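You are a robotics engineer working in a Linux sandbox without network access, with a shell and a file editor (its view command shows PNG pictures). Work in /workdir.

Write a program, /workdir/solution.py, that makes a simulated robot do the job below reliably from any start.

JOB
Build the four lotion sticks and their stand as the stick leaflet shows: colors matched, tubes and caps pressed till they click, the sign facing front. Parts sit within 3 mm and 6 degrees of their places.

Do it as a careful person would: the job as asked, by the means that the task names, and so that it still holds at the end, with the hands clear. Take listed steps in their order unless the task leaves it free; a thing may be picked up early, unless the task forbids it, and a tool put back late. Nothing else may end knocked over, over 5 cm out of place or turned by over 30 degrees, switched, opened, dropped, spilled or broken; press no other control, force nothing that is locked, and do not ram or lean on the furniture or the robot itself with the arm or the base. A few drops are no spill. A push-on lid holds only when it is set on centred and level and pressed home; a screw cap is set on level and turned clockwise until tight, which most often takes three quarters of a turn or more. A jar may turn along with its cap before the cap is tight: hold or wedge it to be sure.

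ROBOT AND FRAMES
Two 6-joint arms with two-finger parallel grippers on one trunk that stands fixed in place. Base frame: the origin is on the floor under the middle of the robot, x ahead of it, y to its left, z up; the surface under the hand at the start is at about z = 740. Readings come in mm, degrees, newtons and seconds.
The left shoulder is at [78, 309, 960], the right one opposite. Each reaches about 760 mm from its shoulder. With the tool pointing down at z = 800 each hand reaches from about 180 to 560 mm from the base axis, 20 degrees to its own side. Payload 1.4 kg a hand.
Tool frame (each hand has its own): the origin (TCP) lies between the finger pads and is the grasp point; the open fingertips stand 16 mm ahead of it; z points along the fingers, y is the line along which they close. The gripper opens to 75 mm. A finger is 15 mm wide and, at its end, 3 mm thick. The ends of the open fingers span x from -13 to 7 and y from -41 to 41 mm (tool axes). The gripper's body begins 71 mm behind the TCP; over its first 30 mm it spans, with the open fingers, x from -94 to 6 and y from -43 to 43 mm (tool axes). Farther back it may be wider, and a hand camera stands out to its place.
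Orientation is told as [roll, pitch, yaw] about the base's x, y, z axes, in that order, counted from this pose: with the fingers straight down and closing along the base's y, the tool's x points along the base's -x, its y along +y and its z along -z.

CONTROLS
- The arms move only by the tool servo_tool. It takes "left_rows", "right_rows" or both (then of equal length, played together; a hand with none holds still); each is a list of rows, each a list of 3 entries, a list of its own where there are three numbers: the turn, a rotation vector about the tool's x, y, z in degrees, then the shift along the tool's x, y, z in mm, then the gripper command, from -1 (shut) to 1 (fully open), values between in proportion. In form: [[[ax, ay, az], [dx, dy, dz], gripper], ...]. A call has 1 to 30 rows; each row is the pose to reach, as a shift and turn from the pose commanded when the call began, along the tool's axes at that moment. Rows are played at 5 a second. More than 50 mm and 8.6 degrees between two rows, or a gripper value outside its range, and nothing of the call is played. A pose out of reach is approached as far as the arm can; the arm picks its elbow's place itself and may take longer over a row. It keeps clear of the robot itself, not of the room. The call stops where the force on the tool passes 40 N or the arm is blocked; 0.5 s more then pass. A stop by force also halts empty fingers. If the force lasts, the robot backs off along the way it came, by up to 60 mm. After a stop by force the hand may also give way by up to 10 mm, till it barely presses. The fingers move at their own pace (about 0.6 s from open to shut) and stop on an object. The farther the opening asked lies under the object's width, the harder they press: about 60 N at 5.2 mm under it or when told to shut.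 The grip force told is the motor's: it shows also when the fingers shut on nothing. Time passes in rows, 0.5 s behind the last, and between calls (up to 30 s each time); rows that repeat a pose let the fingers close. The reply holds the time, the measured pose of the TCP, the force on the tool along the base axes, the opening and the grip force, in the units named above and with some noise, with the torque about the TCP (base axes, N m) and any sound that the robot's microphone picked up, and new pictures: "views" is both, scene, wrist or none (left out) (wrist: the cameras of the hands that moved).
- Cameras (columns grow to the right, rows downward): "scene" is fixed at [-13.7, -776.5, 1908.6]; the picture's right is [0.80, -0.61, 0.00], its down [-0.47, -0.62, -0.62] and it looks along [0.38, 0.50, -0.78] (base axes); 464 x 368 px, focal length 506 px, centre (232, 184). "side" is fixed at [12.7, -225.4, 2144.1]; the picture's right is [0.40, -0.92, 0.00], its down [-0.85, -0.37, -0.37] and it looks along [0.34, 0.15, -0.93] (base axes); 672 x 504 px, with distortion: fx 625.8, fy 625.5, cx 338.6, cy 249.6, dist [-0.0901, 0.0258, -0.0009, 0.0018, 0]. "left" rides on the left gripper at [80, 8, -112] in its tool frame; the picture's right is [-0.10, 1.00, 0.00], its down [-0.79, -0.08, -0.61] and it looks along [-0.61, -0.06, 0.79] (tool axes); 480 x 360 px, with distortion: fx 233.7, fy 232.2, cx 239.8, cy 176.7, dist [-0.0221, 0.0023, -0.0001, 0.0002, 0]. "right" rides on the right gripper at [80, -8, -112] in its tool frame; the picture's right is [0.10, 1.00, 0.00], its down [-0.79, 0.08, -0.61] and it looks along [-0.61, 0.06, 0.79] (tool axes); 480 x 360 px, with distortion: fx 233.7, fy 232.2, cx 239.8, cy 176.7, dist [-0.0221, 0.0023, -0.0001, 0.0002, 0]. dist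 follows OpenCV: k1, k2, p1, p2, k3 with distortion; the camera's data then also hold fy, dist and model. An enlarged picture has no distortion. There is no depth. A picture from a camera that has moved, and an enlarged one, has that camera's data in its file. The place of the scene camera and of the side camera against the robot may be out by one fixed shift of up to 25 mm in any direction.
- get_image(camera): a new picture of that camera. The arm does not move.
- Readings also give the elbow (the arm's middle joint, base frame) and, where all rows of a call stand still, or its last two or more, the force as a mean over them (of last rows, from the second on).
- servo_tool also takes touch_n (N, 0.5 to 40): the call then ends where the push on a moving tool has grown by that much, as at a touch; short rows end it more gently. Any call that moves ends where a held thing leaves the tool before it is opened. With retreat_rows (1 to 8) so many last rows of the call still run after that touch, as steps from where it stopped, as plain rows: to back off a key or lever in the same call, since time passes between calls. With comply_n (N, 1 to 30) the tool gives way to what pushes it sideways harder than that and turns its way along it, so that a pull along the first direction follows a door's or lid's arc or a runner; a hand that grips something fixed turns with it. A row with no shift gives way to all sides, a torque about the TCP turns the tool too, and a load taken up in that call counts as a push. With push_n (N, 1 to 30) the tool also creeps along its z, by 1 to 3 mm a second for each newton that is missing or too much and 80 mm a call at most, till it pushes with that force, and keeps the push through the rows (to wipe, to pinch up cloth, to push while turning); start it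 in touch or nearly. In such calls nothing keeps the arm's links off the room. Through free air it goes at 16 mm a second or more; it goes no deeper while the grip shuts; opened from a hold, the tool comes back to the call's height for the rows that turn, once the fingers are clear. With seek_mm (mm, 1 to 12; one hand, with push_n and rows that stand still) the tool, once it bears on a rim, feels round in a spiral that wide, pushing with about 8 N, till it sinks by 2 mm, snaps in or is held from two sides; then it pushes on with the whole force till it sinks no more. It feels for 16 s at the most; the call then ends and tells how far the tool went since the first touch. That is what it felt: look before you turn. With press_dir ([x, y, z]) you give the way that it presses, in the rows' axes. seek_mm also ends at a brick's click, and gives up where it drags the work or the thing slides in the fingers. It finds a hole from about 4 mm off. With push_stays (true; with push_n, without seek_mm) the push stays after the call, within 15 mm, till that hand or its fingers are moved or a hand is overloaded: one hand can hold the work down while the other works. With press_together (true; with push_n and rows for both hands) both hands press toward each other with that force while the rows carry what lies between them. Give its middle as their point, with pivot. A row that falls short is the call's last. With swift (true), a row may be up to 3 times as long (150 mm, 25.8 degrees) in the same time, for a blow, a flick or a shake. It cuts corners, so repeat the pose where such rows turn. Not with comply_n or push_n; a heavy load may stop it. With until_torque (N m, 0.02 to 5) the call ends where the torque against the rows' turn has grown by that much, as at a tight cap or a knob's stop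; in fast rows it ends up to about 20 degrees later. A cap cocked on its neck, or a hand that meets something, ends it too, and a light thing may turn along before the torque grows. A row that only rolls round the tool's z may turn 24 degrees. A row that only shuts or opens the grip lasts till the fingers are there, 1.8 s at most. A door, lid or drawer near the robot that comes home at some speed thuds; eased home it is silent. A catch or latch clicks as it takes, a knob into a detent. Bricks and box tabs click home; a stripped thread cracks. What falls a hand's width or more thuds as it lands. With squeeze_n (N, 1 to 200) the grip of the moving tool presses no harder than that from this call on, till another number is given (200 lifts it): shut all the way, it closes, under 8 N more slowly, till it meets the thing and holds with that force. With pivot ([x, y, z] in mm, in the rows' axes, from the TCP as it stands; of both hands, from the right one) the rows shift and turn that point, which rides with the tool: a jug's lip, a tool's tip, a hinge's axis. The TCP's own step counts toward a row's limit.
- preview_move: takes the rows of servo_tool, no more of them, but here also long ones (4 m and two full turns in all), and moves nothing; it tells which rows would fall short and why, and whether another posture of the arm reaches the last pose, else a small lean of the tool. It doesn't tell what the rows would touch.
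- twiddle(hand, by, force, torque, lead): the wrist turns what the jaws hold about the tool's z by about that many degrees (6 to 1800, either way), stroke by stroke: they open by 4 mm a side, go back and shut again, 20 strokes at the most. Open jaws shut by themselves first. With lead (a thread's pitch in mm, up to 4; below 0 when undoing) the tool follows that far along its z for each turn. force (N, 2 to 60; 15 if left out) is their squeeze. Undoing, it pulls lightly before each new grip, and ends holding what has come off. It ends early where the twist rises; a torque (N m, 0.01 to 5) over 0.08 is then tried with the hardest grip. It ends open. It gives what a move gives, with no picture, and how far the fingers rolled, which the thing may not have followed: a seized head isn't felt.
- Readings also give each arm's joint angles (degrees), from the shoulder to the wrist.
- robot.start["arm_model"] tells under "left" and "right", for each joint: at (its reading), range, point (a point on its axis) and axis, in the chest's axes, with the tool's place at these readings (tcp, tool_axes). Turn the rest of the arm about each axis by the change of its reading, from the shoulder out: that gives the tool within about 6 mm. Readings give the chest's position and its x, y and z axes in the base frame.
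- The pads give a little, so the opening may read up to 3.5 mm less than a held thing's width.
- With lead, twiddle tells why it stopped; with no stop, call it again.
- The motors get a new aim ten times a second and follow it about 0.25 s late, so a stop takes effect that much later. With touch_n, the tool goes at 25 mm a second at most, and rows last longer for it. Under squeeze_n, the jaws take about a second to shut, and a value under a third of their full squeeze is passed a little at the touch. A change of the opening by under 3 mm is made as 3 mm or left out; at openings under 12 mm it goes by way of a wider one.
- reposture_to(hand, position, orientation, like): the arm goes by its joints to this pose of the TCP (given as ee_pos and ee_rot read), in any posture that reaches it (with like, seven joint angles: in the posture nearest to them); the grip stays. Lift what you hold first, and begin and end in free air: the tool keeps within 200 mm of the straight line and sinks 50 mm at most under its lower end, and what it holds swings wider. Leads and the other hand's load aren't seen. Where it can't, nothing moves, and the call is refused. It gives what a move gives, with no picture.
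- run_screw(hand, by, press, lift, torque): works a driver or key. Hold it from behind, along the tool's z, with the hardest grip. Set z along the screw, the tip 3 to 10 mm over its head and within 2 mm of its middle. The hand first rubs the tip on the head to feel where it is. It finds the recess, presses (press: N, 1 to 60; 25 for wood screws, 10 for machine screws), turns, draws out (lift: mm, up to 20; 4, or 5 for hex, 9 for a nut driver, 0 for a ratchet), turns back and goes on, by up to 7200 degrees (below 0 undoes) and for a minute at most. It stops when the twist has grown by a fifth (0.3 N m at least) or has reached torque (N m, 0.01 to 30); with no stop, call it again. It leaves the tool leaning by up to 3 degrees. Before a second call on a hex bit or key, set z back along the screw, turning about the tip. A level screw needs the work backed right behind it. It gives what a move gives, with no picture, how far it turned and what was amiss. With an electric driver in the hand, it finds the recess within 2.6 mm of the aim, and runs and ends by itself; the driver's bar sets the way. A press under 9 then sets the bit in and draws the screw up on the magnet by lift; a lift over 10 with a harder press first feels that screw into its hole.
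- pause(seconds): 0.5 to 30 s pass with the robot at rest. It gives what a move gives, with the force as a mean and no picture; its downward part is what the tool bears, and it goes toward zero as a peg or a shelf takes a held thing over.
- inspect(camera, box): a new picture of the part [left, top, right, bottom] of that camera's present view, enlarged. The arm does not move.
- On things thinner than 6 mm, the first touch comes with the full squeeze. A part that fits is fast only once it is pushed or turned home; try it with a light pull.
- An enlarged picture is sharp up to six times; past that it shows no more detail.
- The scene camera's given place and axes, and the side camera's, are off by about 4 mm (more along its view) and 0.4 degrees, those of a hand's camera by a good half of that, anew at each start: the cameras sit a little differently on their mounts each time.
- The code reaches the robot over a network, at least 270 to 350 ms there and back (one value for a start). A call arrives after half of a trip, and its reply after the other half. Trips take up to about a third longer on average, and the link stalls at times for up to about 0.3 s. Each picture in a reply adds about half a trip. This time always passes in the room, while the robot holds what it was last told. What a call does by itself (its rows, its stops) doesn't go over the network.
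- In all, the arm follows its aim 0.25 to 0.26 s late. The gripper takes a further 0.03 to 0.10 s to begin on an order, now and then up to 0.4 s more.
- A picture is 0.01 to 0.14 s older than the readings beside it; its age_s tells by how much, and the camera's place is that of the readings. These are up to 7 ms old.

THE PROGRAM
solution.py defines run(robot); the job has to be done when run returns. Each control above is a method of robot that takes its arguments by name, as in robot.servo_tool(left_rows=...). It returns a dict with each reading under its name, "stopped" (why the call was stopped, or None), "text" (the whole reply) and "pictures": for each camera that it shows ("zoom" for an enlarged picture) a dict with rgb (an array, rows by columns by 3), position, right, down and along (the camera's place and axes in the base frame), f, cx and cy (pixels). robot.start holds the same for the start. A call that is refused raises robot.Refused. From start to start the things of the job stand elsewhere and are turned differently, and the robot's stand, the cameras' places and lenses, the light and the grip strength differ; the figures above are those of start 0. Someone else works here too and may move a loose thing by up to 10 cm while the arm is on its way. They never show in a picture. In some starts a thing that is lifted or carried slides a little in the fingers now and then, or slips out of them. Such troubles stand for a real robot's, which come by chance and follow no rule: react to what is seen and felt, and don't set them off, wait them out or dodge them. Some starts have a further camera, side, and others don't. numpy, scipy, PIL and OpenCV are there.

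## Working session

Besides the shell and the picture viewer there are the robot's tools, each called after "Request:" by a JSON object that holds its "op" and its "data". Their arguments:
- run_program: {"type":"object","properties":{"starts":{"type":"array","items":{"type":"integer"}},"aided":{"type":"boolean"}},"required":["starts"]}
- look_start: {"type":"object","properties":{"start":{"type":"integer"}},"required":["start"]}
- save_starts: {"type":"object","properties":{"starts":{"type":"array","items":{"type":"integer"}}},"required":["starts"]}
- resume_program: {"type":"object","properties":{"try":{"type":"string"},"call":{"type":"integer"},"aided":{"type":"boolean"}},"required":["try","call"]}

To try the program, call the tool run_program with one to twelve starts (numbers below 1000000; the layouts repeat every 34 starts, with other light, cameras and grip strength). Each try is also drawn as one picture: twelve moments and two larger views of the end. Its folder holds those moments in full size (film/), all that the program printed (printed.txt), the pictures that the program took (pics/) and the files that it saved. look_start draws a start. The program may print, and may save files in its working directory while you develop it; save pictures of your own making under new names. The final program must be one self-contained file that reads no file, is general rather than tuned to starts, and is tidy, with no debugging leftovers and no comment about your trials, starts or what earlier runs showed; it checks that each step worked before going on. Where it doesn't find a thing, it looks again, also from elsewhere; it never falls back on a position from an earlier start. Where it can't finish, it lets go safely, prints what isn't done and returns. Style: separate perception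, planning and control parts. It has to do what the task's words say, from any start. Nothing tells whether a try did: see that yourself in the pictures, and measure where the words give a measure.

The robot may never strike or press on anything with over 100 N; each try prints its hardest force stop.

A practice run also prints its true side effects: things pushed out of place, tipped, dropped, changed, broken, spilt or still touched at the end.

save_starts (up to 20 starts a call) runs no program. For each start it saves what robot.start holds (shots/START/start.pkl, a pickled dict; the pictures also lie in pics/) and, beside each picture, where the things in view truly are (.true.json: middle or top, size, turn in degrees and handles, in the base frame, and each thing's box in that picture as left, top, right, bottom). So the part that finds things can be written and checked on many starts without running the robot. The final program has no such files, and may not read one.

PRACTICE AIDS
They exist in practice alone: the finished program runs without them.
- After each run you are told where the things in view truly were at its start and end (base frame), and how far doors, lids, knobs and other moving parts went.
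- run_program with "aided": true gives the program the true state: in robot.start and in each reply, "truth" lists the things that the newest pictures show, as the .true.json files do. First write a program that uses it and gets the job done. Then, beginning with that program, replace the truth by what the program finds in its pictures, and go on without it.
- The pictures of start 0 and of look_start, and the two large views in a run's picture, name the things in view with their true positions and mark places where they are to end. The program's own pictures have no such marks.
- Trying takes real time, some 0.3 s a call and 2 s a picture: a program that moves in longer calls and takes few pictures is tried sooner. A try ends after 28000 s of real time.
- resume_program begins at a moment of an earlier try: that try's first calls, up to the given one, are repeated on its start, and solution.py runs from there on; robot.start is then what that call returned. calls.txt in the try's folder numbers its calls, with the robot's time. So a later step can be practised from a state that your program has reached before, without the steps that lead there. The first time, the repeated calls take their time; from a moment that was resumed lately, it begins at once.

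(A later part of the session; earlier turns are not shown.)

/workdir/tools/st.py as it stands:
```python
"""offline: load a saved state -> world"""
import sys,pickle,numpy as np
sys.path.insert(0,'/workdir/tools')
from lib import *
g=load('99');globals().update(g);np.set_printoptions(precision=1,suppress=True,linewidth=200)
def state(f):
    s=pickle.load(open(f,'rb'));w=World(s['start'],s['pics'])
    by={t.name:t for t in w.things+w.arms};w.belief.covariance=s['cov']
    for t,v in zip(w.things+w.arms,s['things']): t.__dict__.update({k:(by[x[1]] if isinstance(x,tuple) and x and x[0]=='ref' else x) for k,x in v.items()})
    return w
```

```bash
cd /workdir && cat src/30_vision.py; cat dev/hooks.py dev/job.py dev/e12.py
```

```text
# ======================================================================================
# Perception 2: fitting shapes to pictures
# ======================================================================================


def tone(rgb):
    """Colours as (red against green, blue against green, brightness), all logarithmic."""
    level = np.log(np.maximum(np.asarray(rgb, np.float32), 0) + 10)
    red, green, blue = level[..., 0], level[..., 1], level[..., 2]
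    return np.stack([red - green, blue - green, (red + green + blue) / 3], -1)


TONES = tone([material[:2] for material in MATERIALS.values()])
GLOSS = np.array([material[2] for material in MATERIALS.values()], np.float32)
NEUTRAL = np.float32([-0.06, -0.02])
GLARE = tone((255, 255, 255))[2]
WARM, BOUNCE = np.float32([0.4, -0.92]), 0.25


def likeness(tones, material, bounce=0.0):
    """How well colours suit a material, 0 to 1; the brightness counts for little.

    `bounce` is how far light thrown back by wood may tint the shaded sides.
    """
    known = np.minimum(material, HOLE - 1)
    lit, shaded, light = TONES[known, 0], TONES[known, 1], tones[..., 2]
    blend = np.clip((light - lit[..., 2]) / (shaded - lit)[..., 2], 0, 1)[..., None]
    glare = np.clip((light - GLARE) / 0.2 + 1, 0, 1)
    expected = ((lit + blend * (shaded - lit))[..., :2] - NEUTRAL) * (1 - glare[..., None])
    vivid = np.linalg.norm(expected, axis=-1)
    hue = (expected + 1e-4) / np.linalg.norm(expected + 1e-4, axis=-1, keepdims=True)
    off = tones[..., :2] - NEUTRAL - expected
    off = off - np.clip(off @ WARM, 0, bounce * np.minimum(1, 2 * blend[..., 0]))[..., None] * WARM
    noise = 0.035 + 0.1 * glare + 0.05 * np.clip(4.0 - light, 0, 1)
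    paler = (off * hue).sum(-1) / (noise + GLOSS[known] * vivid)
    other = (off[..., 0] * hue[..., 1] - off[..., 1] * hue[..., 0]) / (noise + 0.12 * vivid)
    odd = np.maximum(0, np.maximum(shaded[..., 2] - 0.5 - light, light - lit[..., 2] - 0.4)) / 0.25
    return np.where(np.asarray(material) >= HOLE, 1, np.exp(-0.5 * (paler ** 2 + other ** 2 + odd ** 2)))


class View:
    """A picture with its lens and the camera's pose as the robot tells it."""

    def __init__(self, picture, gain=(1.0, 1.0, 1.0)):
        balanced = np.minimum(picture["rgb"] * np.float32(gain) / min(gain), 255, dtype=np.float32)
        self.rgb = cv2.GaussianBlur(balanced, (0, 0), 0.6)
        self.size = np.array(self.rgb.shape[1::-1])
        self.focal = np.array([picture["f"], picture.get("fy", picture["f"])], float)
        self.centre = np.array([picture["cx"], picture["cy"]], float) - 0.5
        self.dist = np.array(picture.get("dist", np.zeros(5)), float)
        self.pose = shift(picture["position"])
        axes = np.stack([picture["right"], picture["down"], picture["along"]], 1)
        self.pose[:3, :3] = Rotation.from_matrix(axes).as_matrix()
        self.maps = {}

    def pixels(self, points):
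        """Where points given in the camera's axes show."""
        depth = np.maximum(points[..., 2], 1.0)
        x, y = np.clip(points[..., 0] / depth, -1.6, 1.6), np.clip(points[..., 1] / depth, -1.6, 1.6)
        k1, k2, p1, p2, k3 = self.dist
        r2 = x * x + y * y
        radial = 1 + r2 * (k1 + r2 * (k2 + r2 * k3))
        bent = np.stack([x * radial + 2 * p1 * x * y + p2 * (r2 + 2 * x * x),
                         y * radial + 2 * p2 * x * y + p1 * (r2 + 2 * y * y)], -1)
        return bent * self.focal + self.centre

    def rays(self, pixels):
        flat = ((np.asarray(pixels, float) - self.centre) / self.focal).reshape(-1, 1, 2)
        straight = cv2.undistortPoints(flat, np.eye(3), self.dist)[:, 0]
        return np.hstack([straight, np.ones((len(straight), 1))])

    def shows(self, pixels, margin=3):
        return ((pixels >= margin) & (pixels <= self.size - 1 - margin)).all(-1)

    def sample(self, pixels):
        return cv2.remap(self.rgb, pixels.astype(np.float32), None, cv2.INTER_LINEAR,
                         borderMode=cv2.BORDER_REPLICATE)

    def map(self, material):
        if material not in self.maps:
            self.maps[material] = likeness(tone(self.rgb), material).astype(np.float32)
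        return self.maps[material]


def visible_contour(view, shape, pose, up, others):
    """A shape's edges in a view, and what share of all they are; poses and `up` are in the camera's axes."""
    contour = shape.contour(inverse(pose)[:3, 3], pose[:3, :3].T @ up)
    points = apply(pose, contour.points)
    keep = view.shows(view.pixels(points)) & (points[:, 2] > 20)
    for other, where in others:
        back = inverse(where)
        keep[keep] = ~other.hides(apply(back, points[keep]), back[:3, 3], 1.0)
    return pick(contour, keep), keep.sum() / max(1, len(keep))


def trace(view, contour, pose):
    """The pixels of a contour, its normals in the picture, and each point's share of its length."""
    pixels, ahead, beside = (view.pixels(apply(pose, contour.points + 0.1 * step))
                             for step in (0, contour.along, contour.across))
    normals = unit((ahead - pixels)[:, ::-1] * (1, -1))
    normals *= np.sign(((beside - pixels) * normals).sum(1))[:, None]
    return pixels, normals, np.minimum(1.0, np.linalg.norm(ahead - pixels, axis=1) * 5)


def edge_candidates(view, contour, pixels, normals, reach, count=4):
    """For each contour point, the offsets of the edges near it and how well they suit it."""
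    side = 8
    steps = np.arange(-2 * int(reach) - side, 2 * int(reach) + side + 1) * 0.5
    lines = pixels[:, None] + steps[None, :, None] * normals[:, None]
    beside = (normals[:, ::-1] * (1, -1))[:, None]
    profile = (view.sample(lines - beside) + view.sample(lines) + view.sample(lines + beside)) / 3

    def moved(values, by):
        return values[:, side + by:values.shape[1] - side + by]

    before, peak, after = (np.linalg.norm(moved(profile, k + 2) - moved(profile, k - 2), axis=2) for k in (-1, 0, 1))
    contrast = peak / (moved(profile, 0).mean(2) + 30)
    weight = (peak >= before) & (peak > after) & view.shows(moved(lines, 0), 2)
    weight = weight * contrast ** 2 / (contrast ** 2 + 0.08 ** 2)
    tones, second = tone(profile), contour.outer[:, None]
    inner, outer = likeness(tones, contour.inner[:, None], BOUNCE), likeness(tones, second, BOUNCE)
    darker = moved(tones[..., 2], -4) - moved(tones[..., 2], 4)
    weight *= np.maximum(moved(inner, -4), moved(inner, -8)) * np.maximum(moved(outer, 4), moved(outer, 8))
    weight *= np.where(second == ANYTHING, 1 - 0.7 * moved(inner, 6) * np.exp(-(darker / 0.4) ** 2), 1)
    fade = contour.fade[:, None] + (second == HOLE) - (contour.inner[:, None] == HOLE) * 1.0
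    weight *= np.where(fade == 0, 1, np.clip(darker * fade / 0.1, 0, 1))
    offsets = steps[side:-side] + 0.25 * (before - after) / np.minimum(before - 2 * peak + after, -1e-6)
    best = np.argsort(-weight, axis=1)[:, :count]
    return np.take_along_axis(offsets, best, 1), np.take_along_axis(weight, best, 1)


# `support` tells for each shape what share of its visible contour lies on fitting edges,
# and `seen` what share of its contour is visible.
Fit = namedtuple("Fit", "values covariance support seen")
Layer = namedtuple("Layer", "view shape pose up")


def fit_shapes(layers_of, spread, hidden_by=(), reach=8, start=None):
    """Finds the values for which the layers, layers_of(values), lie on the pictures' edges.

    `spread` is the values' covariance about zero before looking. The shapes of one view hide each
    other; `hidden_by` lists further (shape, pose in the camera's axes) that only hide.
    """
    spread = np.asarray(spread, float)
    prior = np.linalg.inv(np.diag(spread ** 2) if spread.ndim == 1 else spread)
    values = np.zeros(len(prior)) if start is None else np.array(start, float)
    for radius in (reach, max(4, reach / 2), 3, 2):
        layers = layers_of(values)
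        moved = [layers_of(values + 0.01 * step) for step in np.eye(len(values))]
        rows, seen = [], np.zeros(len(layers))
        for k, layer in enumerate(layers):
            others = [(o.shape, o.pose) for o in layers if o is not layer and o.view is layer.view]
            contour, seen[k] = visible_contour(*layer, others + list(hidden_by))
            if len(contour.points):
                pixels, normals, share = trace(layer.view, contour, layer.pose)
                slopes = [0 * share if np.array_equal(m[k].pose, layer.pose) else
                          ((layer.view.pixels(apply(m[k].pose, contour.points)) - pixels) * normals).sum(1) / 0.01
                          for m in moved]
                rows.append((np.stack(slopes, 1), *edge_candidates(layer.view, contour, pixels, normals, radius),
                             share, np.full(len(share), k)))
        if not rows:
            return Fit(values, np.linalg.inv(prior), seen, seen)
        slopes, offsets, suits, share, owner = map(np.concatenate, zip(*rows))
        step = np.zeros(len(values))
        for width in np.geomspace(radius / 2, max(0.6, radius / 5), 6):
            pull = suits * np.exp(-0.5 * ((offsets - (slopes @ step)[:, None]) / width) ** 2)
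            target = (pull * offsets).sum(1) / (pull.sum(1) + 1e-9)
            trust = pull.sum(1) / (pull.sum(1) + 0.15)
            weight = trust * share / (2.0 + width ** 2)
            information = slopes.T @ (slopes * weight[:, None]) + prior
            step = np.linalg.solve(information, slopes.T @ (weight * target) - prior @ values)
        values = values + step
    close = suits * np.exp(-0.5 * (offsets - (slopes @ step)[:, None]) ** 2)
    support = np.bincount(owner, share * np.minimum(1, close.max(1) / 0.3), len(layers))
    support = support / (np.bincount(owner, share, len(layers)) + 6)
    return Fit(values, np.linalg.inv(information), support, seen)



# ---------------------------------------------------------------- development hooks
import pickle,time,os,sys,traceback
np.set_printoptions(precision=1,suppress=True,linewidth=220)
class Dev:
    n=0;calls=0;log=open('dev.txt','w');t=0;driver=None;last=None;truth={};keep=True;reply=None;F=0;loud=False
def T(x): return x[:3,3]
def say(*a,loud=False):
    line=f'[{Dev.calls} {Dev.t:.0f}s] '+' '.join(str(x) for x in a)
    Dev.log.write(line+'\n');Dev.log.flush()
    if loud: print(line)
def short(n): return ''.join(w[0] for w in n.split()[:-1])+n.split()[-1][:3].title()
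def draw_layers(layers,hidden):
    v=layers[0].view;im=np.ascontiguousarray((255*(np.clip(v.rgb,0,255)/255)**.8).astype(np.uint8)[...,::-1])
    for l in layers:
        c=visible_contour(*l,[(o.shape,o.pose) for o in layers if o is not l]+list(hidden))[0]
        if not len(c.points): continue
        px,n,sh=trace(v,c,l.pose);o,w=edge_candidates(v,c,px,n,2);s=np.minimum(1,(w*np.exp(-.5*o**2)).max(1)/.3)
        for p,k in zip(px,s): cv2.circle(im,tuple((p*16).astype(int)),14,(0,int(255*k),int(255*(1-k))) if k<.99 else (255,255,0),-1,cv2.LINE_AA,4)
    return im
_align=align_shapes
def align_shapes(layers_of,covariance,hidden_by):
    fit=_align(layers_of,covariance,hidden_by);Dev.n+=1
    L=layers_of(fit.values);names={id(t.shape):t.name for t in Dev.driver.world.things}
    nm=[names.get(id(l.shape),'?') for l in L]
    im=draw_layers(L,hidden_by);cv2.putText(im,f'{Dev.n} {nm[0]} {fit.support[0]:.2f}',(4,352),0,.55,(0,255,255),1,cv2.LINE_AA)
    os.makedirs('fit',exist_ok=True);cv2.imwrite(f'fit/{Dev.n:04d}.jpg',im)
    say(f'  fit{Dev.n}',' '.join(f'{short(n)}:{s:.2f}' for n,s in zip(nm[:4],fit.support)),f'({len(nm)}) seen {fit.seen[0]:.2f}',fit.values[:6],fit.values[6:12])
    if Dev.last is not None and Dev.keep:
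        pickle.dump(dict(pic=Dev.last,gain=Dev.gain,names=nm,poses=[l.pose for l in L],up=L[0].up,support=fit.support,seen=fit.seen,
             hidden=[(names.get(id(s),None),p) for s,p in hidden_by],openings=[a.opening for a in Dev.driver.world.arms]),open(f'fit/{Dev.n:04d}.pkl','wb'))
    return fit
_call=Driver.call
def call(self,name,**k):
    Dev.driver=self;q0={a.name:a.angles for a in self.world.arms};r0={a.name:a.reading for a in self.world.arms}
    r=_call(self,name,**k);Dev.calls+=1;Dev.t=r.get('t',Dev.t);Dev.reply=r
    if name in('inspect','get_image'):
        Dev.last=list(r['pictures'].values())[0];Dev.gain=[a.gain for a in self.world.arms if a.name==k['camera']][0]
    else:
        known=('t:','left_','right_','chest','left joints','right joints')
        extra=[l[:150] for l in r['text'].split('\n') if l and not l.startswith(known)]
        for a in self.world.arms:
            if a.name+'_rows' in k or k.get('hand')==a.name:
                Dev.F=r[a.name+'_ft_force'];rows=k.get(a.name+'_rows',[[[0,0,0],[0,0,0],0]])
                goal=r0[a.name]@shift(rows[-1][1])@turn(rows[-1][0]);q=a.chain.refine(goal,a.angles)
                if q is not None: open('moves.txt','a').write(' '.join([str(Dev.calls),a.name[0],str(len(rows)),str(int(len(k)>1)),str(int(a.held is not None))]+[f'{x:.3f}' for x in (*q0[a.name],*q,*a.angles)])+'\n')
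                say(f'  {a.name[0].upper()} n={len(rows)}',T(goal)-T(r0[a.name]),*[f'{x}={y}' for x,y in k.items() if 'rows' not in x and x!='press_dir'],'err',T(a.reading)-T(goal),'at',T(a.pose),'F',np.array(r[a.name+'_ft_force']),'w',a.opening,r[a.name+'_finger_force'],(r['stopped'] or '')[:90],*extra)
    return r
Driver.call=call
_init=Driver.__init__
def init(self,robot): Dev.driver=None;_init(self,robot);Dev.calls=2;Dev.driver=self
Driver.__init__=init
def show(world):
    for t in world.known(): say('   ',t.name,t.pose[:3,3],f'yaw {bearing(t.pose[:3,0]):.1f} lean {lean(t.pose):.1f}')
    for a in world.arms: say('   ',a.name,a.errors)
def rel(w,th): P=inverse(w.stand.pose)@th.pose;return f'{th.name} on stand {T(P)} lean {lean(P):.1f} yaw {bearing(P[:3,0]):.1f}'
def state_of(o): return {k:(('ref',v.name) if isinstance(v,(Thing,Arm)) else v) for k,v in o.__dict__.items() if k not in('belief','shape','chain','lens')}
def save(d,name):
    w=d.world
    pickle.dump(dict(calls=Dev.calls,cov=w.belief.covariance,things=[state_of(t) for t in w.things+w.arms],asked=d.asked,start=Dev.start,pics=Dev.pics),open(f'{name}.state','wb'))
    say('SAVED',name,'after call',Dev.calls)
def begin(robot,state=None):
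    if state is None:
        Dev.start={k:v for k,v in robot.start.items() if k!='pictures'};Dev.pics={k:robot.start['pictures'][k] for k in('left','right')};return Driver(robot)
    s=pickle.load(open(state,'rb'));Dev.start,Dev.pics=s['start'],s['pics']
    d=Driver.__new__(Driver);d.robot=robot;d.world=w=World(s['start'],s['pics']);d.asked=s['asked'];d.sounds=[]
    by={t.name:t for t in w.things+w.arms};w.belief.covariance=s['cov']
    for t,v in zip(w.things+w.arms,s['things']): t.__dict__.update({k:(by[x[1]] if isinstance(x,tuple) and x and x[0]=='ref' else x) for k,x in v.items()})
    Dev.driver=d;Dev.calls=s['calls'];return d
def wrap_method(cls,name,after=None,before=None):
    f=getattr(cls,name)
    def g(self,*a,**k):
        if before: before(self,*a,**k)
        r=f(self,*a,**k)
        if after: after(self,r,*a,**k)
        return r
    setattr(cls,name,g)
class Stat: lands=dips=0;t0=0
def _look(s,r,touched=False):
    m=difference(s.part.pose,s.target())
    say(sys._getframe(2).f_code.co_name,s.part.name,''.join(str(r.count(t)) for t in [s.part]+(s.bases or [s.world.stand])),m[:3],m[3:],'grasp',T(s.part.place),'F',np.array(Dev.F),*[f'lean {lean(t.place):.1f}' for t in s.bases])
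wrap_method(Fitter,'look',_look)
def _inc(n):
    def f(*a,**k): setattr(Stat,n,getattr(Stat,n)+1)
    return f
wrap_method(Driver,'land',_inc('lands'));wrap_method(Fitter,'dip',_inc('dips'))
def _take(s,part,plan): say('=====',part.name,plan.arm.name,'tilt',round(180-lean(plan.hold)),'headings',round(bearing(-(part.pose@plan.hold)[:3,0])),round(bearing(-(plan.end@plan.hold)[:3,0])))
wrap_method(Builder,'take',lambda s,r,part,plan: say('held',T(part.place),turn_of(plan.hold@part.place),plan.arm.opening),_take)
def _placed(s,r,part,plan):
    say('PLACED',part.built,rel(s.world,part),'lands',Stat.lands,'dips',Stat.dips,f'cpu {time.process_time():.0f}');Stat.lands=Stat.dips=0;save(s.driver,part.name.replace(' ','_'))
wrap_method(Builder,'assemble',_placed)
wrap_method(Builder,'set_aside',lambda s,r,part:(say('ASIDE done',part.name,part.known and T(part.pose)),save(s.driver,f'aside{Dev.calls}')),lambda s,part:say('ASIDE',part.name))
wrap_method(Scout,'find_slot',lambda s,r,arm,post:say('slot',post.name,r,round(yaw_of(post.place))))
_allows=Driver.allows
def allows(s,arm,path):
    r=_allows(s,arm,path);Dev.calls+=1
    if not r: say('  PREVIEW refused',arm.name,T(arm.pose),T(arm.pose_at(path[-1])))
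    return r
Driver.allows=allows
wrap_method(Scout,'survey',lambda s,r:(show(s.world),save(s.driver,'survey')))
wrap_method(Builder,'drag_stand',lambda s,r:(say('DRAGGED',T(s.world.stand.pose),round(yaw_of(s.world.stand.pose))),save(s.driver,'stand')))
wrap_method(Builder,'recover',lambda s,r:save(s.driver,f'recover{Dev.calls}'),lambda s:say('TROUBLE',sys.exc_info()[1],[f.name for f in traceback.extract_tb(sys.exc_info()[2])][2:]))
wrap_method(Scout,'locate',None,lambda s,t:t.known or say('LOCATE',t.name,t.last_seen))
wrap_method(Scout,'find',lambda s,r,arm,view,t,*a:say('find',t.name,r,T(t.pose) if r else '',round(lean(t.pose)) if r else ''))
_run=run
def run(robot):
    Dev.keep=KEEP
    if STATE:
        d=begin(robot,STATE);Scout.balance_colours=Scout.survey=lambda s:None
    else: d=begin(robot)
    Driver.__new__=lambda c,r:d;Driver.__init__=lambda s,r:None
    try: _run(robot)
    except Exception: say(traceback.format_exc()[-600:],loud=True)
    say('END');print(Dev.calls,'calls',f'{Dev.t:.0f}s cpu {time.process_time():.0f}')
_line=Driver.line
def line(s,arm,*goals,**k):
    if len(goals)==2 and arm.held:
        inc=[difference(goals[0],arm.pose)]+[np.r_[0,0,z,0,0,0] for z in (5,5,5,5,20)];o=[f'w0 {arm.opening}',inc[0][:3]]
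        for d in inc:
            p=T(arm.pose);_line(s,arm,nudge(arm.pose,d),pace=8);o+=['|',T(arm.pose)-p,arm.opening]
        say(*o,loud=True);return True
    return _line(s,arm,*goals,**k)
Driver.line=line
def build(s):
    w=s.world;s.scout.balance_colours();s.scout.survey();sign=w.parts['sign'][0];arm=w.arms[1]
    for k in range(3):
        plan=plan_transfer(w,sign,[(0,WORK_PLACE@SIGN_SEAT)]);say('pick',turn_of(plan.pick),loud=True)
        try: s.take(sign,plan);break
        except NoWay as e: say(e,loud=True);s.recover()
    say('held',apply(inverse(sign.place),PAD),loud=True)
    s.driver.travel(arm,shift(0,-40,70)@plan.end@inverse(sign.place));sign.loosen(SLID)
    ok=s.scout.confirm(sign);s.scout.look(arm,[sign]);say(ok,'pad on sign',apply(inverse(sign.place),PAD),turn_of(plan.hold@sign.place),loud=True)
    raise SystemExit
Builder.build=build
_r2=run
def run(robot):
    try:_r2(robot)
    except SystemExit: pass
```

```bash
cd /workdir && ls runs | tail -20; ls runs/027_start0 runs/027_start0/film; cat runs/027_start0/printed.txt; cat runs/027_start8/printed.txt; cat /tmp/a1.py; ls shots | head -50
```

```text
024_start10
024_start11
024_start12
024_start13
024_start2
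024_start4
024_start5
024_start8
024_start9
025_start0
026_start0
026_start10
026_start11
026_start13
026_start4
026_start8
027_start0
027_start11
027_start42
027_start8
runs/027_start0:
calls.txt
dev.txt
film
film.png
fit
moves.txt
pics
printed.txt
solution.py
survey.state

runs/027_start0/film:
00_0s.png
01_6s.png
02_13s.png
03_24s.png
04_30s.png
05_35s.png
06_40s.png
07_47s.png
08_53s.png
09_64s.png
10_69s.png
11_73s.png
[48 48s] pick [30.  0.  0.]
the sign isn't in the fingers
Not done: purple dial, green dial, orange dial, blue dial, purple tube, green tube, orange tube, blue tube, purple refill, green refill, orange refill, blue refill, purple cap, green cap, orange cap, blue cap, first post, second post, sign
65 calls 73s cpu 20
[48 52s] pick [27.  0.  0.]
[66 77s] w0 10.6 [ 3.4 -0.2  0. ] | [-0.2  0.3 -1.1] 10.3 | [-0.7 -0.1  1.3] 9.9 | [-1.8 -0.3  0.9] 8.4 | [-0.4 -0.2  1.8] 8.0 | [-0.8  0.4  4. ] 7.6 | [ 7.6 -2.3 29.4] 3.8
[68 78s] held [ 0.6  0.  52.9]
[76 93s] True pad on sign [ 0.3  0.  56.3] [ 0.1 -0.1  0. ]
import sys;sys.path.insert(0,'/workdir/tools')
from st import *
import glob
w=state('/workdir/runs/024_start2/second_post.state');arm=w.arms[1];sign=w.parts['sign'][0]
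print('limits',arm.chain.limits.T)
for a in w.arms:
  for h in (0,180):
    print(a.name,h)
    for ahead in (-35,0,35):
        o=[]
        for tilt in (0,5,10,15,20,25,30,35,40,45):
            hold=turn(Z*h)@tool_pose((ahead,0,50),0,tilt)@shift(-PAD);tool=WORK_PLACE@SIGN_SEAT@hold
            q=[a.angles_for(shift(Z*z)@tool) for z in (0,55,68)]
            o.append('  --   ' if any(x is None for x in q) else f'{min(a.chain.slack(x) for x in q):3.0f}/{clearance(w,a,w.stand.pose@SIGN_SEAT@hold,14,[sign,*w.arms]):3.0f}')
        print(ahead,*o)
for f in sorted(glob.glob('/workdir/runs/02[34]_*/survey.state')):
    w=state(f);arm=w.arms[1];sign=w.parts['sign'][0];o=[]
    for ahead in (0,18,35):
      for tilt in (15,22,30):
        hold=turn(Z*180)@tool_pose((ahead,0,50),0,tilt)@shift(-PAD)
        ok=[(c,p) for c,p in picks(sign,hold) if reaches(arm,sign.pose@p@hold,shift(Z*25)@sign.pose@p@hold)]
        o.append('   --   ' if not ok else '%4.0f%4.0f'%tuple(turn_of(min(ok,key=lambda x:x[0])[1])[[0,2]]))
    print(f.split('/')[3],sign.pose[:2,3],round(yaw_of(sign.pose)),*o,sep='|')
0
1
10
11
12
13
14
15
16
17
18
19
2
3
4
5
6
7
8
9
```

View /workdir/start0/pics/000_side.png

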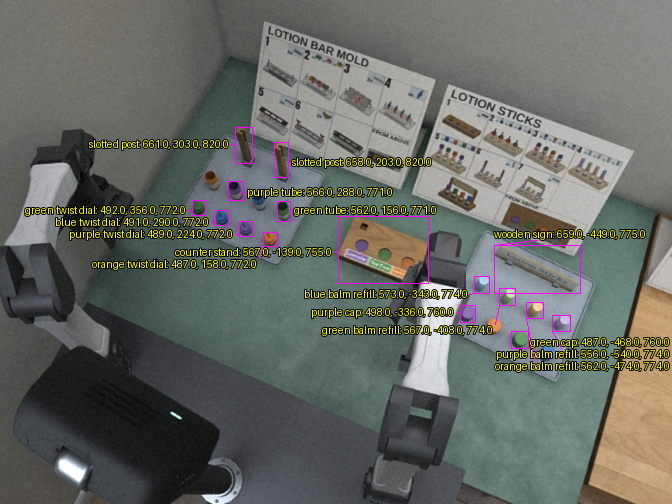

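```bash
cd /workdir && cat tools/st.py && python3 /tmp/a1.py; grep -h -i "sign" shots/*/pics/*side*.true.json shots/*/*.true.json 2>/dev/null | head -5; ls shots/0 shots/0/*
```

```text
"""offline: load a saved state -> world"""
import sys,pickle,numpy as np
sys.path.insert(0,'/workdir/tools')
from lib import *
g=load('99');globals().update(g);np.set_printoptions(precision=1,suppress=True,linewidth=200)
def state(f):
    s=pickle.load(open(f,'rb'));w=World(s['start'],s['pics'])
    by={t.name:t for t in w.things+w.arms};w.belief.covariance=s['cov']
    for t,v in zip(w.things+w.arms,s['things']): t.__dict__.update({k:(by[x[1]] if isinstance(x,tuple) and x and x[0]=='ref' else x) for k,x in v.items()})
    return w
limits [[-148.  -88.    2.  -88.    2. -118.]
 [ 173.  118.  175.   88.  178.  118.]]
left 0
-35   3/ 30   9/ 30  14/ 30  19/ 30  24/ 30  29/ 30  34/ 30  39/ 30  42/ 28  45/ 24
0   --      4/ 30  11/ 30  17/ 30  23/ 30  29/ 30  35/ 30  37/ 30  40/ 30  43/ 21
35   --      --      5/ 30  13/ 30  21/ 30  27/ 30  31/ 30  34/ 23  37/ 13  40/  4
left 180
-35   --      --      --      --      --      --      --      --      --      --   
0   --      --      --      --      --      --      --      --      --      --   
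35   --      --      --      --      --      --      --      --      --      --   
right 0
-35   --      --      --      --      --      --      --      --      --      --   
0   --      --      --      --      --      --      --      --      --      --   
35   --      --      --      --      --      --      --      --      --      --   
right 180
-35  10/ 30  15/ 30  19/ 30  24/ 30  29/ 30  33/ 30  38/ 30  42/ 30  45/ 28  47/ 24
0   6/ 30  12/ 30  17/ 30  23/ 30  28/ 30  33/ 30  38/ 30  40/ 30  43/ 30  45/ 21
35   --      7/ 30  14/ 30  20/ 30  27/ 30  32/ 30  35/ 30  38/ 23  40/ 13  43/  4
023_start1|[ 657.1 -412.5]|-98|  21   0|  24   0|  24   0|  21   0|  24   0|  24   0|  21   0|  21   0|  24   0
023_start18|[ 601.3 -315. ]|-89|   3   0|   3   0|   6   0|   3   0|   3   0|   3   0|   3   0|   3   0|   3   0
023_start3|[ 630.2 -333.5]|-87|  12   0|  15   0|  15   0|  12   0|  12   0|  15   0|  12   0|  12   0|  15   0
023_start7|[ 608.6 -455. ]|-89|  15   0|  18   0|  21  -5|  15   0|  15   0|  18  -5|  12   0|  15   0|  18   0
024_start0|[ 665.3 -456.3]|-95|  30   0|  30   0|  33   0|  27   0|  30   0|  33   0|  27   0|  27   0|  30   0
024_start10|[ 625.5 -395.4]|-94|  12   0|  12   0|  15   0|  12   0|  12   0|  15   0|  12   0|  12   0|  12   0
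024_start12|[ 586.  -434.8]|-83|   9  -5|  12  -5|  12 -10|   9   0|   9  -5|  12 -10|   6   0|   9  -5|   9 -10
024_start13|[ 638.3 -368.2]|-100|  18   0|  18   0|  18   0|  18   0|  18   0|  18   0|  18   0|  18   0|  18   0
024_start2|[ 592.8 -315.4]|-90|   3   0|   3   0|   6   0|   3   0|   3   0|   3   0|   3   0|   3   0|   3   0
024_start5|[ 610.4 -379.9]|-99|  12   0|  12   0|  12   0|  12   0|  12   0|  12   0|  12   0|  12   0|  12   0
024_start8|[ 662.3 -432.2]|-88|  27   0|  27   0|  39   0|  24   0|  27   0|  30   0|  24   0|  24   0|  30   0
024_start9|[ 635.1 -305.4]|-92|  15   0|  15   0|  15   0|  15   0|  15   0|  15   0|  15   0|  15   0|  15   0
{"time_s": 0.0, "things": [{"name": "counter stand", "centre": [567.0, -139.0, 755.0], "size": [260.0, 110.0, 31.0], "yaw": -89.0, "tilt": 0, "foot_top_z": [740.0, 771.0], "box": [338, 216, 428, 283]}, {"name": "purple twist dial", "centre": [489.0, 224.0, 772.0], "size": [30.0, 30.0, 55.0], "yaw": -92.0, "tilt": 0, "foot_top_z": [745.0, 800.0], "box": [239, 221, 252, 236]}, {"name": "purple balm refill", "centre": [556.0, -540.0, 774.0], "size": [23.0, 23.0, 58.0], "yaw": -95.0, "tilt": 0, "foot_top_z": [745.0, 803.0], "box": [552, 315, 570, 331]}, {"name": "green twist dial", "centre": [492.0, 356.0, 772.0], "size": [30.0, 30.0, 55.0], "yaw": -92.0, "tilt": 0, "foot_top_z": [745.0, 800.0], "box": [192, 200, 205, 215]}, {"name": "green balm refill", "centre": [567.0, -408.0, 774.0], "size": [23.0, 23.0, 58.0], "yaw": -95.0, "tilt": 0, "foot_top_z": [745.0, 803.0], "box": [499, 288, 515, 305]}, {"name": "orange twist dial", "centre": [487.0, 158.0, 772.0], "size": [30.0, 30.0, 55.0], "yaw": -92.0, "tilt": 0, "foot_top_z": [745.0, 800.0], "box": [263, 232, 277, 246]}, {"name": "orange balm refill", "centre": [562.0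, -474.0, 774.0], "size": [23.0, 23.0, 58.0], "yaw": -95.0, "tilt": 0, "foot_top_z": [745.0, 803.0], "box": [526, 302, 543, 318]}, {"name": "blue twist dial", "centre": [491.0, 290.0, 772.0], "size": [30.0, 30.0, 55.0], "yaw": -92.0, "tilt": 0, "foot_top_z": [745.0, 800.0], "box": [215, 210, 228, 225]}, {"name": "blue balm refill", "centre": [573.0, -343.0, 774.0], "size": [23.0, 23.0, 58.0], "yaw": -95.0, "tilt": 0, "foot_top_z": [745.0, 803.0], "box": [474, 276, 489, 293]}, {"name": "slotted post", "centre": [661.0, 303.0, 820.0], "size": [16.0, 16.0, 150.0], "yaw": -92.0, "tilt": 0, "foot_top_z": [745.0, 895.0], "box": [235, 127, 252, 163]}, {"name": "slotted post", "centre": [658.0, 203.0, 820.0], "size": [16.0, 16.0, 150.0], "yaw": -92.0, "tilt": 0, "foot_top_z": [745.0, 895.0], "box": [274, 142, 288, 177]}, {"name": "wooden sign", "centre": [659.0, -449.0, 775.0], "size": [198.0, 4.0, 60.0], "yaw": -95.0, "tilt": 0, "foot_top_z": [745.0, 805.0], "box": [494, 245, 580, 293]}, {"name": "purple tube", "centre": [566.0, 288.0, 771.0], "size": [30.0, 30.0, 52.0], "yaw": -92.0, "tilt": 0, "foot_top_z": [745.0, 797.0], "box": [228, 181, 243, 200]}, {"name": "purple cap", "centre": [498.0, -336.0, 760.0], "size": [32.0, 32.0, 30.0], "yaw": -95.0, "tilt": 0, "foot_top_z": [745.0, 775.0], "box": [460, 305, 475, 322]}, {"name": "green tube", "centre": [562.0, 156.0, 771.0], "size": [30.0, 30.0, 52.0], "yaw": -92.0, "tilt": 0, "foot_top_z": [745.0, 797.0], "box": [277, 201, 290, 221]}, {"name": "green cap", "centre": [487.0, -468.0, 760.0], "size": [32.0, 32.0, 30.0], "yaw": -95.0, "tilt": 0, "foot_top_z": [745.0, 775.0], "box": [511, 331, 528, 348]}]}
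{"time_s": 0.0, "things": [{"name": "counter stand", "centre": [534.0, -133.0, 755.0], "size": [260.0, 110.0, 31.0], "yaw": -173.0, "tilt": 0, "foot_top_z": [740.0, 771.0], "box": [293, 178, 390, 285]}, {"name": "purple twist dial", "centre": [443.0, 148.0, 772.0], "size": [30.0, 30.0, 55.0], "yaw": -96.0, "tilt": 0, "foot_top_z": [745.0, 800.0], "box": [245, 307, 259, 321]}, {"name": "purple balm refill", "centre": [543.0, -500.0, 774.0], "size": [23.0, 23.0, 58.0], "yaw": -98.0, "tilt": 0, "foot_top_z": [745.0, 803.0], "box": [458, 156, 472, 174]}, {"name": "green twist dial", "centre": [457.0, 279.0, 772.0], "size": [30.0, 30.0, 55.0], "yaw": -96.0, "tilt": 0, "foot_top_z": [745.0, 800.0], "box": [192, 326, 207, 340]}, {"name": "green balm refill", "centre": [562.0, -369.0, 774.0], "size": [23.0, 23.0, 58.0], "yaw": -98.0, "tilt": 0, "foot_top_z": [745.0, 803.0], "box": [412, 170, 424, 189]}, {"name": "orange twist dial", "centre": [436.0, 82.0, 772.0], "size": [30.0, 30.0, 55.0], "yaw": -96.0, "tilt": 0, "foot_top_z": [745.0, 800.0], "box": [272, 298, 286, 312]}, {"name": "orange balm refill", "centre": [552.0, -434.0, 774.0], "size": [23.0, 23.0, 58.0], "yaw": -98.0, "tilt": 0, "foot_top_z": [745.0, 803.0], "box": [435, 163, 448, 181]}, {"name": "blue twist dial", "centre": [450.0, 213.0, 772.0], "size": [30.0, 30.0, 55.0], "yaw": -96.0, "tilt": 0, "foot_top_z": [745.0, 800.0], "box": [219, 317, 234, 331]}, {"name": "blue balm refill", "centre": [571.0, -304.0, 774.0], "size": [23.0, 23.0, 58.0], "yaw": -98.0, "tilt": 0, "foot_top_z": [745.0, 803.0], "box": [388, 178, 400, 195]}, {"name": "slotted post", "centre": [621.0, 212.0, 820.0], "size": [16.0, 16.0, 150.0], "yaw": -96.0, "tilt": 0, "foot_top_z": [745.0, 895.0], "box": [177, 238, 203, 265]}, {"name": "slotted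 post", "centre": [610.0, 112.0, 820.0], "size": [16.0, 16.0, 150.0], "yaw": -96.0, "tilt": 0, "foot_top_z": [745.0, 895.0], "box": [220, 223, 242, 251]}, {"name": "wooden sign", "centre": [651.0, -415.0, 775.0], "size": [198.0, 4.0, 60.0], "yaw": -98.0, "tilt": 0, "foot_top_z": [745.0, 805.0], "box": [380, 128, 453, 163]}, {"name": "purple tube", "centre": [525.0, 205.0, 771.0], "size": [30.0, 30.0, 52.0], "yaw": -96.0, "tilt": 0, "foot_top_z": [745.0, 797.0], "box": [207, 285, 225, 302]}, {"name": "purple cap", "centre": [497.0, -293.0, 760.0], "size": [32.0, 32.0, 30.0], "yaw": -98.0, "tilt": 0, "foot_top_z": [745.0, 775.0], "box": [397, 207, 411, 223]}, {"name": "green tube", "centre": [510.0, 74.0, 771.0], "size": [30.0, 30.0, 52.0], "yaw": -96.0, "tilt": 0, "foot_top_z": [745.0, 797.0], "box": [261, 265, 276, 283]}, {"name": "green cap", "centre": [478.0, -423.0, 760.0], "size": [32.0, 32.0, 30.0], "yaw": -98.0, "tilt": 0, "foot_top_z": [745.0, 775.0], "box": [445, 191, 460, 208]}]}
{"time_s": 0.0, "things": [{"name": "counter stand", "centre": [478.0, -74.0, 755.0], "size": [260.0, 110.0, 31.0], "yaw": -95.0, "tilt": 0, "foot_top_z": [740.0, 771.0], "box": [253, 205, 370, 314]}, {"name": "purple twist dial", "centre": [463.0, 203.0, 772.0], "size": [30.0, 30.0, 55.0], "yaw": -86.0, "tilt": 0, "foot_top_z": [745.0, 800.0], "box": [216, 175, 230, 193]}, {"name": "purple balm refill", "centre": [520.0, -493.0, 774.0], "size": [23.0, 23.0, 58.0], "yaw": -94.0, "tilt": 0, "foot_top_z": [745.0, 803.0], "box": [463, 392, 481, 406]}, {"name": "green twist dial", "centre": [455.0, 335.0, 772.0], "size": [30.0, 30.0, 55.0], "yaw": -86.0, "tilt": 0, "foot_top_z": [745.0, 800.0]}, {"name": "green balm refill", "centre": [530.0, -361.0, 774.0], "size": [23.0, 23.0, 58.0], "yaw":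 -94.0, "tilt": 0, "foot_top_z": [745.0, 803.0], "box": [418, 338, 434, 355]}, {"name": "orange twist dial", "centre": [467.0, 137.0, 772.0], "size": [30.0, 30.0, 55.0], "yaw": -86.0, "tilt": 0, "foot_top_z": [745.0, 800.0], "box": [236, 194, 251, 211]}, {"name": "orange balm refill", "centre": [525.0, -427.0, 774.0], "size": [23.0, 23.0, 58.0], "yaw": -94.0, "tilt": 0, "foot_top_z": [745.0, 803.0], "box": [440, 364, 457, 380]}, {"name": "blue twist dial", "centre": [459.0, 269.0, 772.0], "size": [30.0, 30.0, 55.0], "yaw": -86.0, "tilt": 0, "foot_top_z": [745.0, 800.0], "box": [197, 158, 212, 176]}, {"name": "blue balm refill", "centre": [535.0, -295.0, 774.0], "size": [23.0, 23.0, 58.0], "yaw": -94.0, "tilt": 0, "foot_top_z": [745.0, 803.0], "box": [397, 312, 411, 329]}, {"name": "slotted post", "centre": [627.0, 296.0, 820.0], "size": [16.0, 16.0, 150.0], "yaw": -86.0, "tilt": 0, "foot_top_z": [745.0, 895.0], "box": [238, 77, 258, 121]}, {"name": "slotted post", "centre": [634.0, 196.0, 820.0], "size": [16.0, 16.0, 150.0], "yaw": -86.0, "tilt": 0, "foot_top_z": [745.0, 895.0], "box": [270, 102, 287, 145]}, {"name": "wooden sign", "centre": [622.0, -401.0, 775.0], "size": [198.0, 4.0, 60.0], "yaw": -94.0, "tilt": 0, "foot_top_z": [745.0, 805.0], "box": [435, 288, 512, 371]}, {"name": "purple tube", "centre": [534.0, 273.0, 771.0], "size": [30.0, 30.0, 52.0], "yaw": -86.0, "tilt": 0, "foot_top_z": [745.0, 797.0], "box": [219, 133, 236, 155]}, {"name": "purple cap", "centre": [460.0, -290.0, 760.0], "size": [32.0, 32.0, 30.0], "yaw": -94.0, "tilt": 0, "foot_top_z": [745.0, 775.0], "box": [367, 337, 383, 355]}, {"name": "green tube", "centre": [542.0, 142.0, 771.0], "size": [30.0, 30.0, 52.0], "yaw": -86.0, "tilt": 0, "foot_top_z": [745.0, 797.0], "box": [259, 167, 274, 190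]}, {"name": "green cap", "centre": [450.0, -421.0, 760.0], "size": [32.0, 32.0, 30.0], "yaw": -94.0, "tilt": 0, "foot_top_z": [745.0, 775.0], "box": [409, 389, 428, 407]}]}
{"time_s": 0.0, "things": [{"name": "counter stand", "centre": [479.0, -50.0, 755.0], "size": [260.0, 110.0, 31.0], "yaw": -89.0, "tilt": 0, "foot_top_z": [740.0, 771.0], "box": [255, 236, 391, 295]}, {"name": "purple twist dial", "centre": [474.0, 218.0, 772.0], "size": [30.0, 30.0, 55.0], "yaw": -81.0, "tilt": 0, "foot_top_z": [745.0, 800.0]}, {"name": "purple balm refill", "centre": [553.0, -527.0, 774.0], "size": [23.0, 23.0, 58.0], "yaw": -95.0, "tilt": 0, "foot_top_z": [745.0, 803.0], "box": [558, 231, 581, 249]}, {"name": "green twist dial", "centre": [453.0, 348.0, 772.0], "size": [30.0, 30.0, 55.0], "yaw": -81.0, "tilt": 0, "foot_top_z": [745.0, 800.0], "box": [113, 261, 130, 276]}, {"name": "green balm refill", "centre": [564.0, -395.0, 774.0], "size": [23.0, 23.0, 58.0], "yaw": -95.0, "tilt": 0, "foot_top_z": [745.0, 803.0], "box": [493, 222, 513, 239]}, {"name": "orange twist dial", "centre": [484.0, 152.0, 772.0], "size": [30.0, 30.0, 55.0], "yaw": -81.0, "tilt": 0, "foot_top_z": [745.0, 800.0], "box": [213, 251, 229, 267]}, {"name": "orange balm refill", "centre": [558.0, -461.0, 774.0], "size": [23.0, 23.0, 58.0], "yaw": -95.0, "tilt": 0, "foot_top_z": [745.0, 803.0], "box": [526, 226, 547, 244]}, {"name": "blue twist dial", "centre": [463.0, 283.0, 772.0], "size": [30.0, 30.0, 55.0], "yaw": -81.0, "tilt": 0, "foot_top_z": [745.0, 800.0], "box": [146, 258, 162, 273]}, {"name": "blue balm refill", "centre": [570.0, -330.0, 774.0], "size": [23.0, 23.0, 58.0], "yaw": -95.0, "tilt": 0, "foot_top_z": [745.0, 803.0], "box": [461, 217, 478, 235]}, {"name": "slotted post", "centre": [629.0, 326.0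, 820.0], "size": [16.0, 16.0, 150.0], "yaw": -81.0, "tilt": 0, "foot_top_z": [745.0, 895.0], "box": [113, 156, 147, 188]}, {"name": "slotted post", "centre": [644.0, 227.0, 820.0], "size": [16.0, 16.0, 150.0], "yaw": -81.0, "tilt": 0, "foot_top_z": [745.0, 895.0], "box": [168, 150, 196, 183]}, {"name": "wooden sign", "centre": [656.0, -437.0, 775.0], "size": [198.0, 4.0, 60.0], "yaw": -95.0, "tilt": 0, "foot_top_z": [745.0, 805.0], "box": [471, 174, 578, 198]}, {"name": "purple tube", "centre": [538.0, 294.0, 771.0], "size": [30.0, 30.0, 52.0], "yaw": -81.0, "tilt": 0, "foot_top_z": [745.0, 797.0], "box": [140, 218, 163, 238]}, {"name": "purple cap", "centre": [495.0, -323.0, 760.0], "size": [32.0, 32.0, 30.0], "yaw": -95.0, "tilt": 0, "foot_top_z": [745.0, 775.0], "box": [455, 255, 474, 274]}, {"name": "green tube", "centre": [558.0, 164.0, 771.0], "size": [30.0, 30.0, 52.0], "yaw": -81.0, "tilt": 0, "foot_top_z": [745.0, 797.0], "box": [208, 211, 227, 231]}, {"name": "green cap", "centre": [484.0, -455.0, 760.0], "size": [32.0, 32.0, 30.0], "yaw": -95.0, "tilt": 0, "foot_top_z": [745.0, 775.0], "box": [521, 265, 542, 283]}]}
{"time_s": 0.0, "things": [{"name": "counter stand", "centre": [490.0, -89.0, 755.0], "size": [260.0, 110.0, 31.0], "yaw": -86.0, "tilt": 0, "foot_top_z": [740.0, 771.0], "box": [310, 222, 377, 275]}, {"name": "purple twist dial", "centre": [487.0, 204.0, 772.0], "size": [30.0, 30.0, 55.0], "yaw": -86.0, "tilt": 0, "foot_top_z": [745.0, 800.0], "box": [238, 228, 251, 242]}, {"name": "purple balm refill", "centre": [515.0, -533.0, 774.0], "size": [23.0, 23.0, 58.0], "yaw": -82.0, "tilt": 0, "foot_top_z": [745.0, 803.0], "box": [549, 256, 566, 272]}, {"name": "green twist dial", "centre": [477.0, 336.0, 772.0], "size": [30.0, 30.0, 55.0], "yaw": -86.0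, "tilt": 0, "foot_top_z": [745.0, 800.0], "box": [183, 224, 197, 238]}, {"name": "green balm refill", "centre": [497.0, -402.0, 774.0], "size": [23.0, 23.0, 58.0], "yaw": -82.0, "tilt": 0, "foot_top_z": [745.0, 803.0], "box": [494, 256, 509, 272]}, {"name": "orange twist dial", "centre": [491.0, 138.0, 772.0], "size": [30.0, 30.0, 55.0], "yaw": -86.0, "tilt": 0, "foot_top_z": [745.0, 800.0], "box": [266, 230, 278, 244]}, {"name": "orange balm refill", "centre": [506.0, -467.0, 774.0], "size": [23.0, 23.0, 58.0], "yaw": -82.0, "tilt": 0, "foot_top_z": [745.0, 803.0], "box": [521, 256, 537, 272]}, {"name": "blue twist dial", "centre": [482.0, 270.0, 772.0], "size": [30.0, 30.0, 55.0], "yaw": -86.0, "tilt": 0, "foot_top_z": [745.0, 800.0], "box": [210, 226, 224, 240]}, {"name": "blue balm refill", "centre": [488.0, -336.0, 774.0], "size": [23.0, 23.0, 58.0], "yaw": -82.0, "tilt": 0, "foot_top_z": [745.0, 803.0], "box": [466, 255, 480, 272]}, {"name": "slotted post", "centre": [650.0, 299.0, 820.0], "size": [16.0, 16.0, 150.0], "yaw": -86.0, "tilt": 0, "foot_top_z": [745.0, 895.0], "box": [204, 138, 223, 170]}, {"name": "slotted post", "centre": [657.0, 199.0, 820.0], "size": [16.0, 16.0, 150.0], "yaw": -86.0, "tilt": 0, "foot_top_z": [745.0, 895.0], "box": [248, 141, 263, 172]}, {"name": "wooden sign", "centre": [596.0, -422.0, 775.0], "size": [198.0, 4.0, 60.0], "yaw": -82.0, "tilt": 0, "foot_top_z": [745.0, 805.0], "box": [468, 220, 558, 230]}, {"name": "purple tube", "centre": [557.0, 275.0, 771.0], "size": [30.0, 30.0, 52.0], "yaw": -86.0, "tilt": 0, "foot_top_z": [745.0, 797.0], "box": [213, 192, 228, 211]}, {"name": "purple cap", "centre": [414.0, -347.0, 760.0], "size": [32.0, 32.0, 30.0], "yaw": -82.0, "tilt": 0, "foot_top_z": [745.0, 775.0], "box": [465, 289, 482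, 305]}, {"name": "green tube", "centre": [566.0, 144.0, 771.0], "size": [30.0, 30.0, 52.0], "yaw": -86.0, "tilt": 0, "foot_top_z": [745.0, 797.0], "box": [267, 196, 282, 215]}, {"name": "green cap", "centre": [432.0, -477.0, 760.0], "size": [32.0, 32.0, 30.0], "yaw": -82.0, "tilt": 0, "foot_top_z": [745.0, 775.0], "box": [521, 289, 539, 305]}]}
shots/0/start.pkl

shots/0:
pics
start.pkl

shots/0/pics:
000_left.json
000_left.png
000_left.true.json
000_right.json
000_right.png
000_right.true.json
000_scene.json
000_scene.png
000_scene.true.json
000_side.json
000_side.png
000_side.true.json
```

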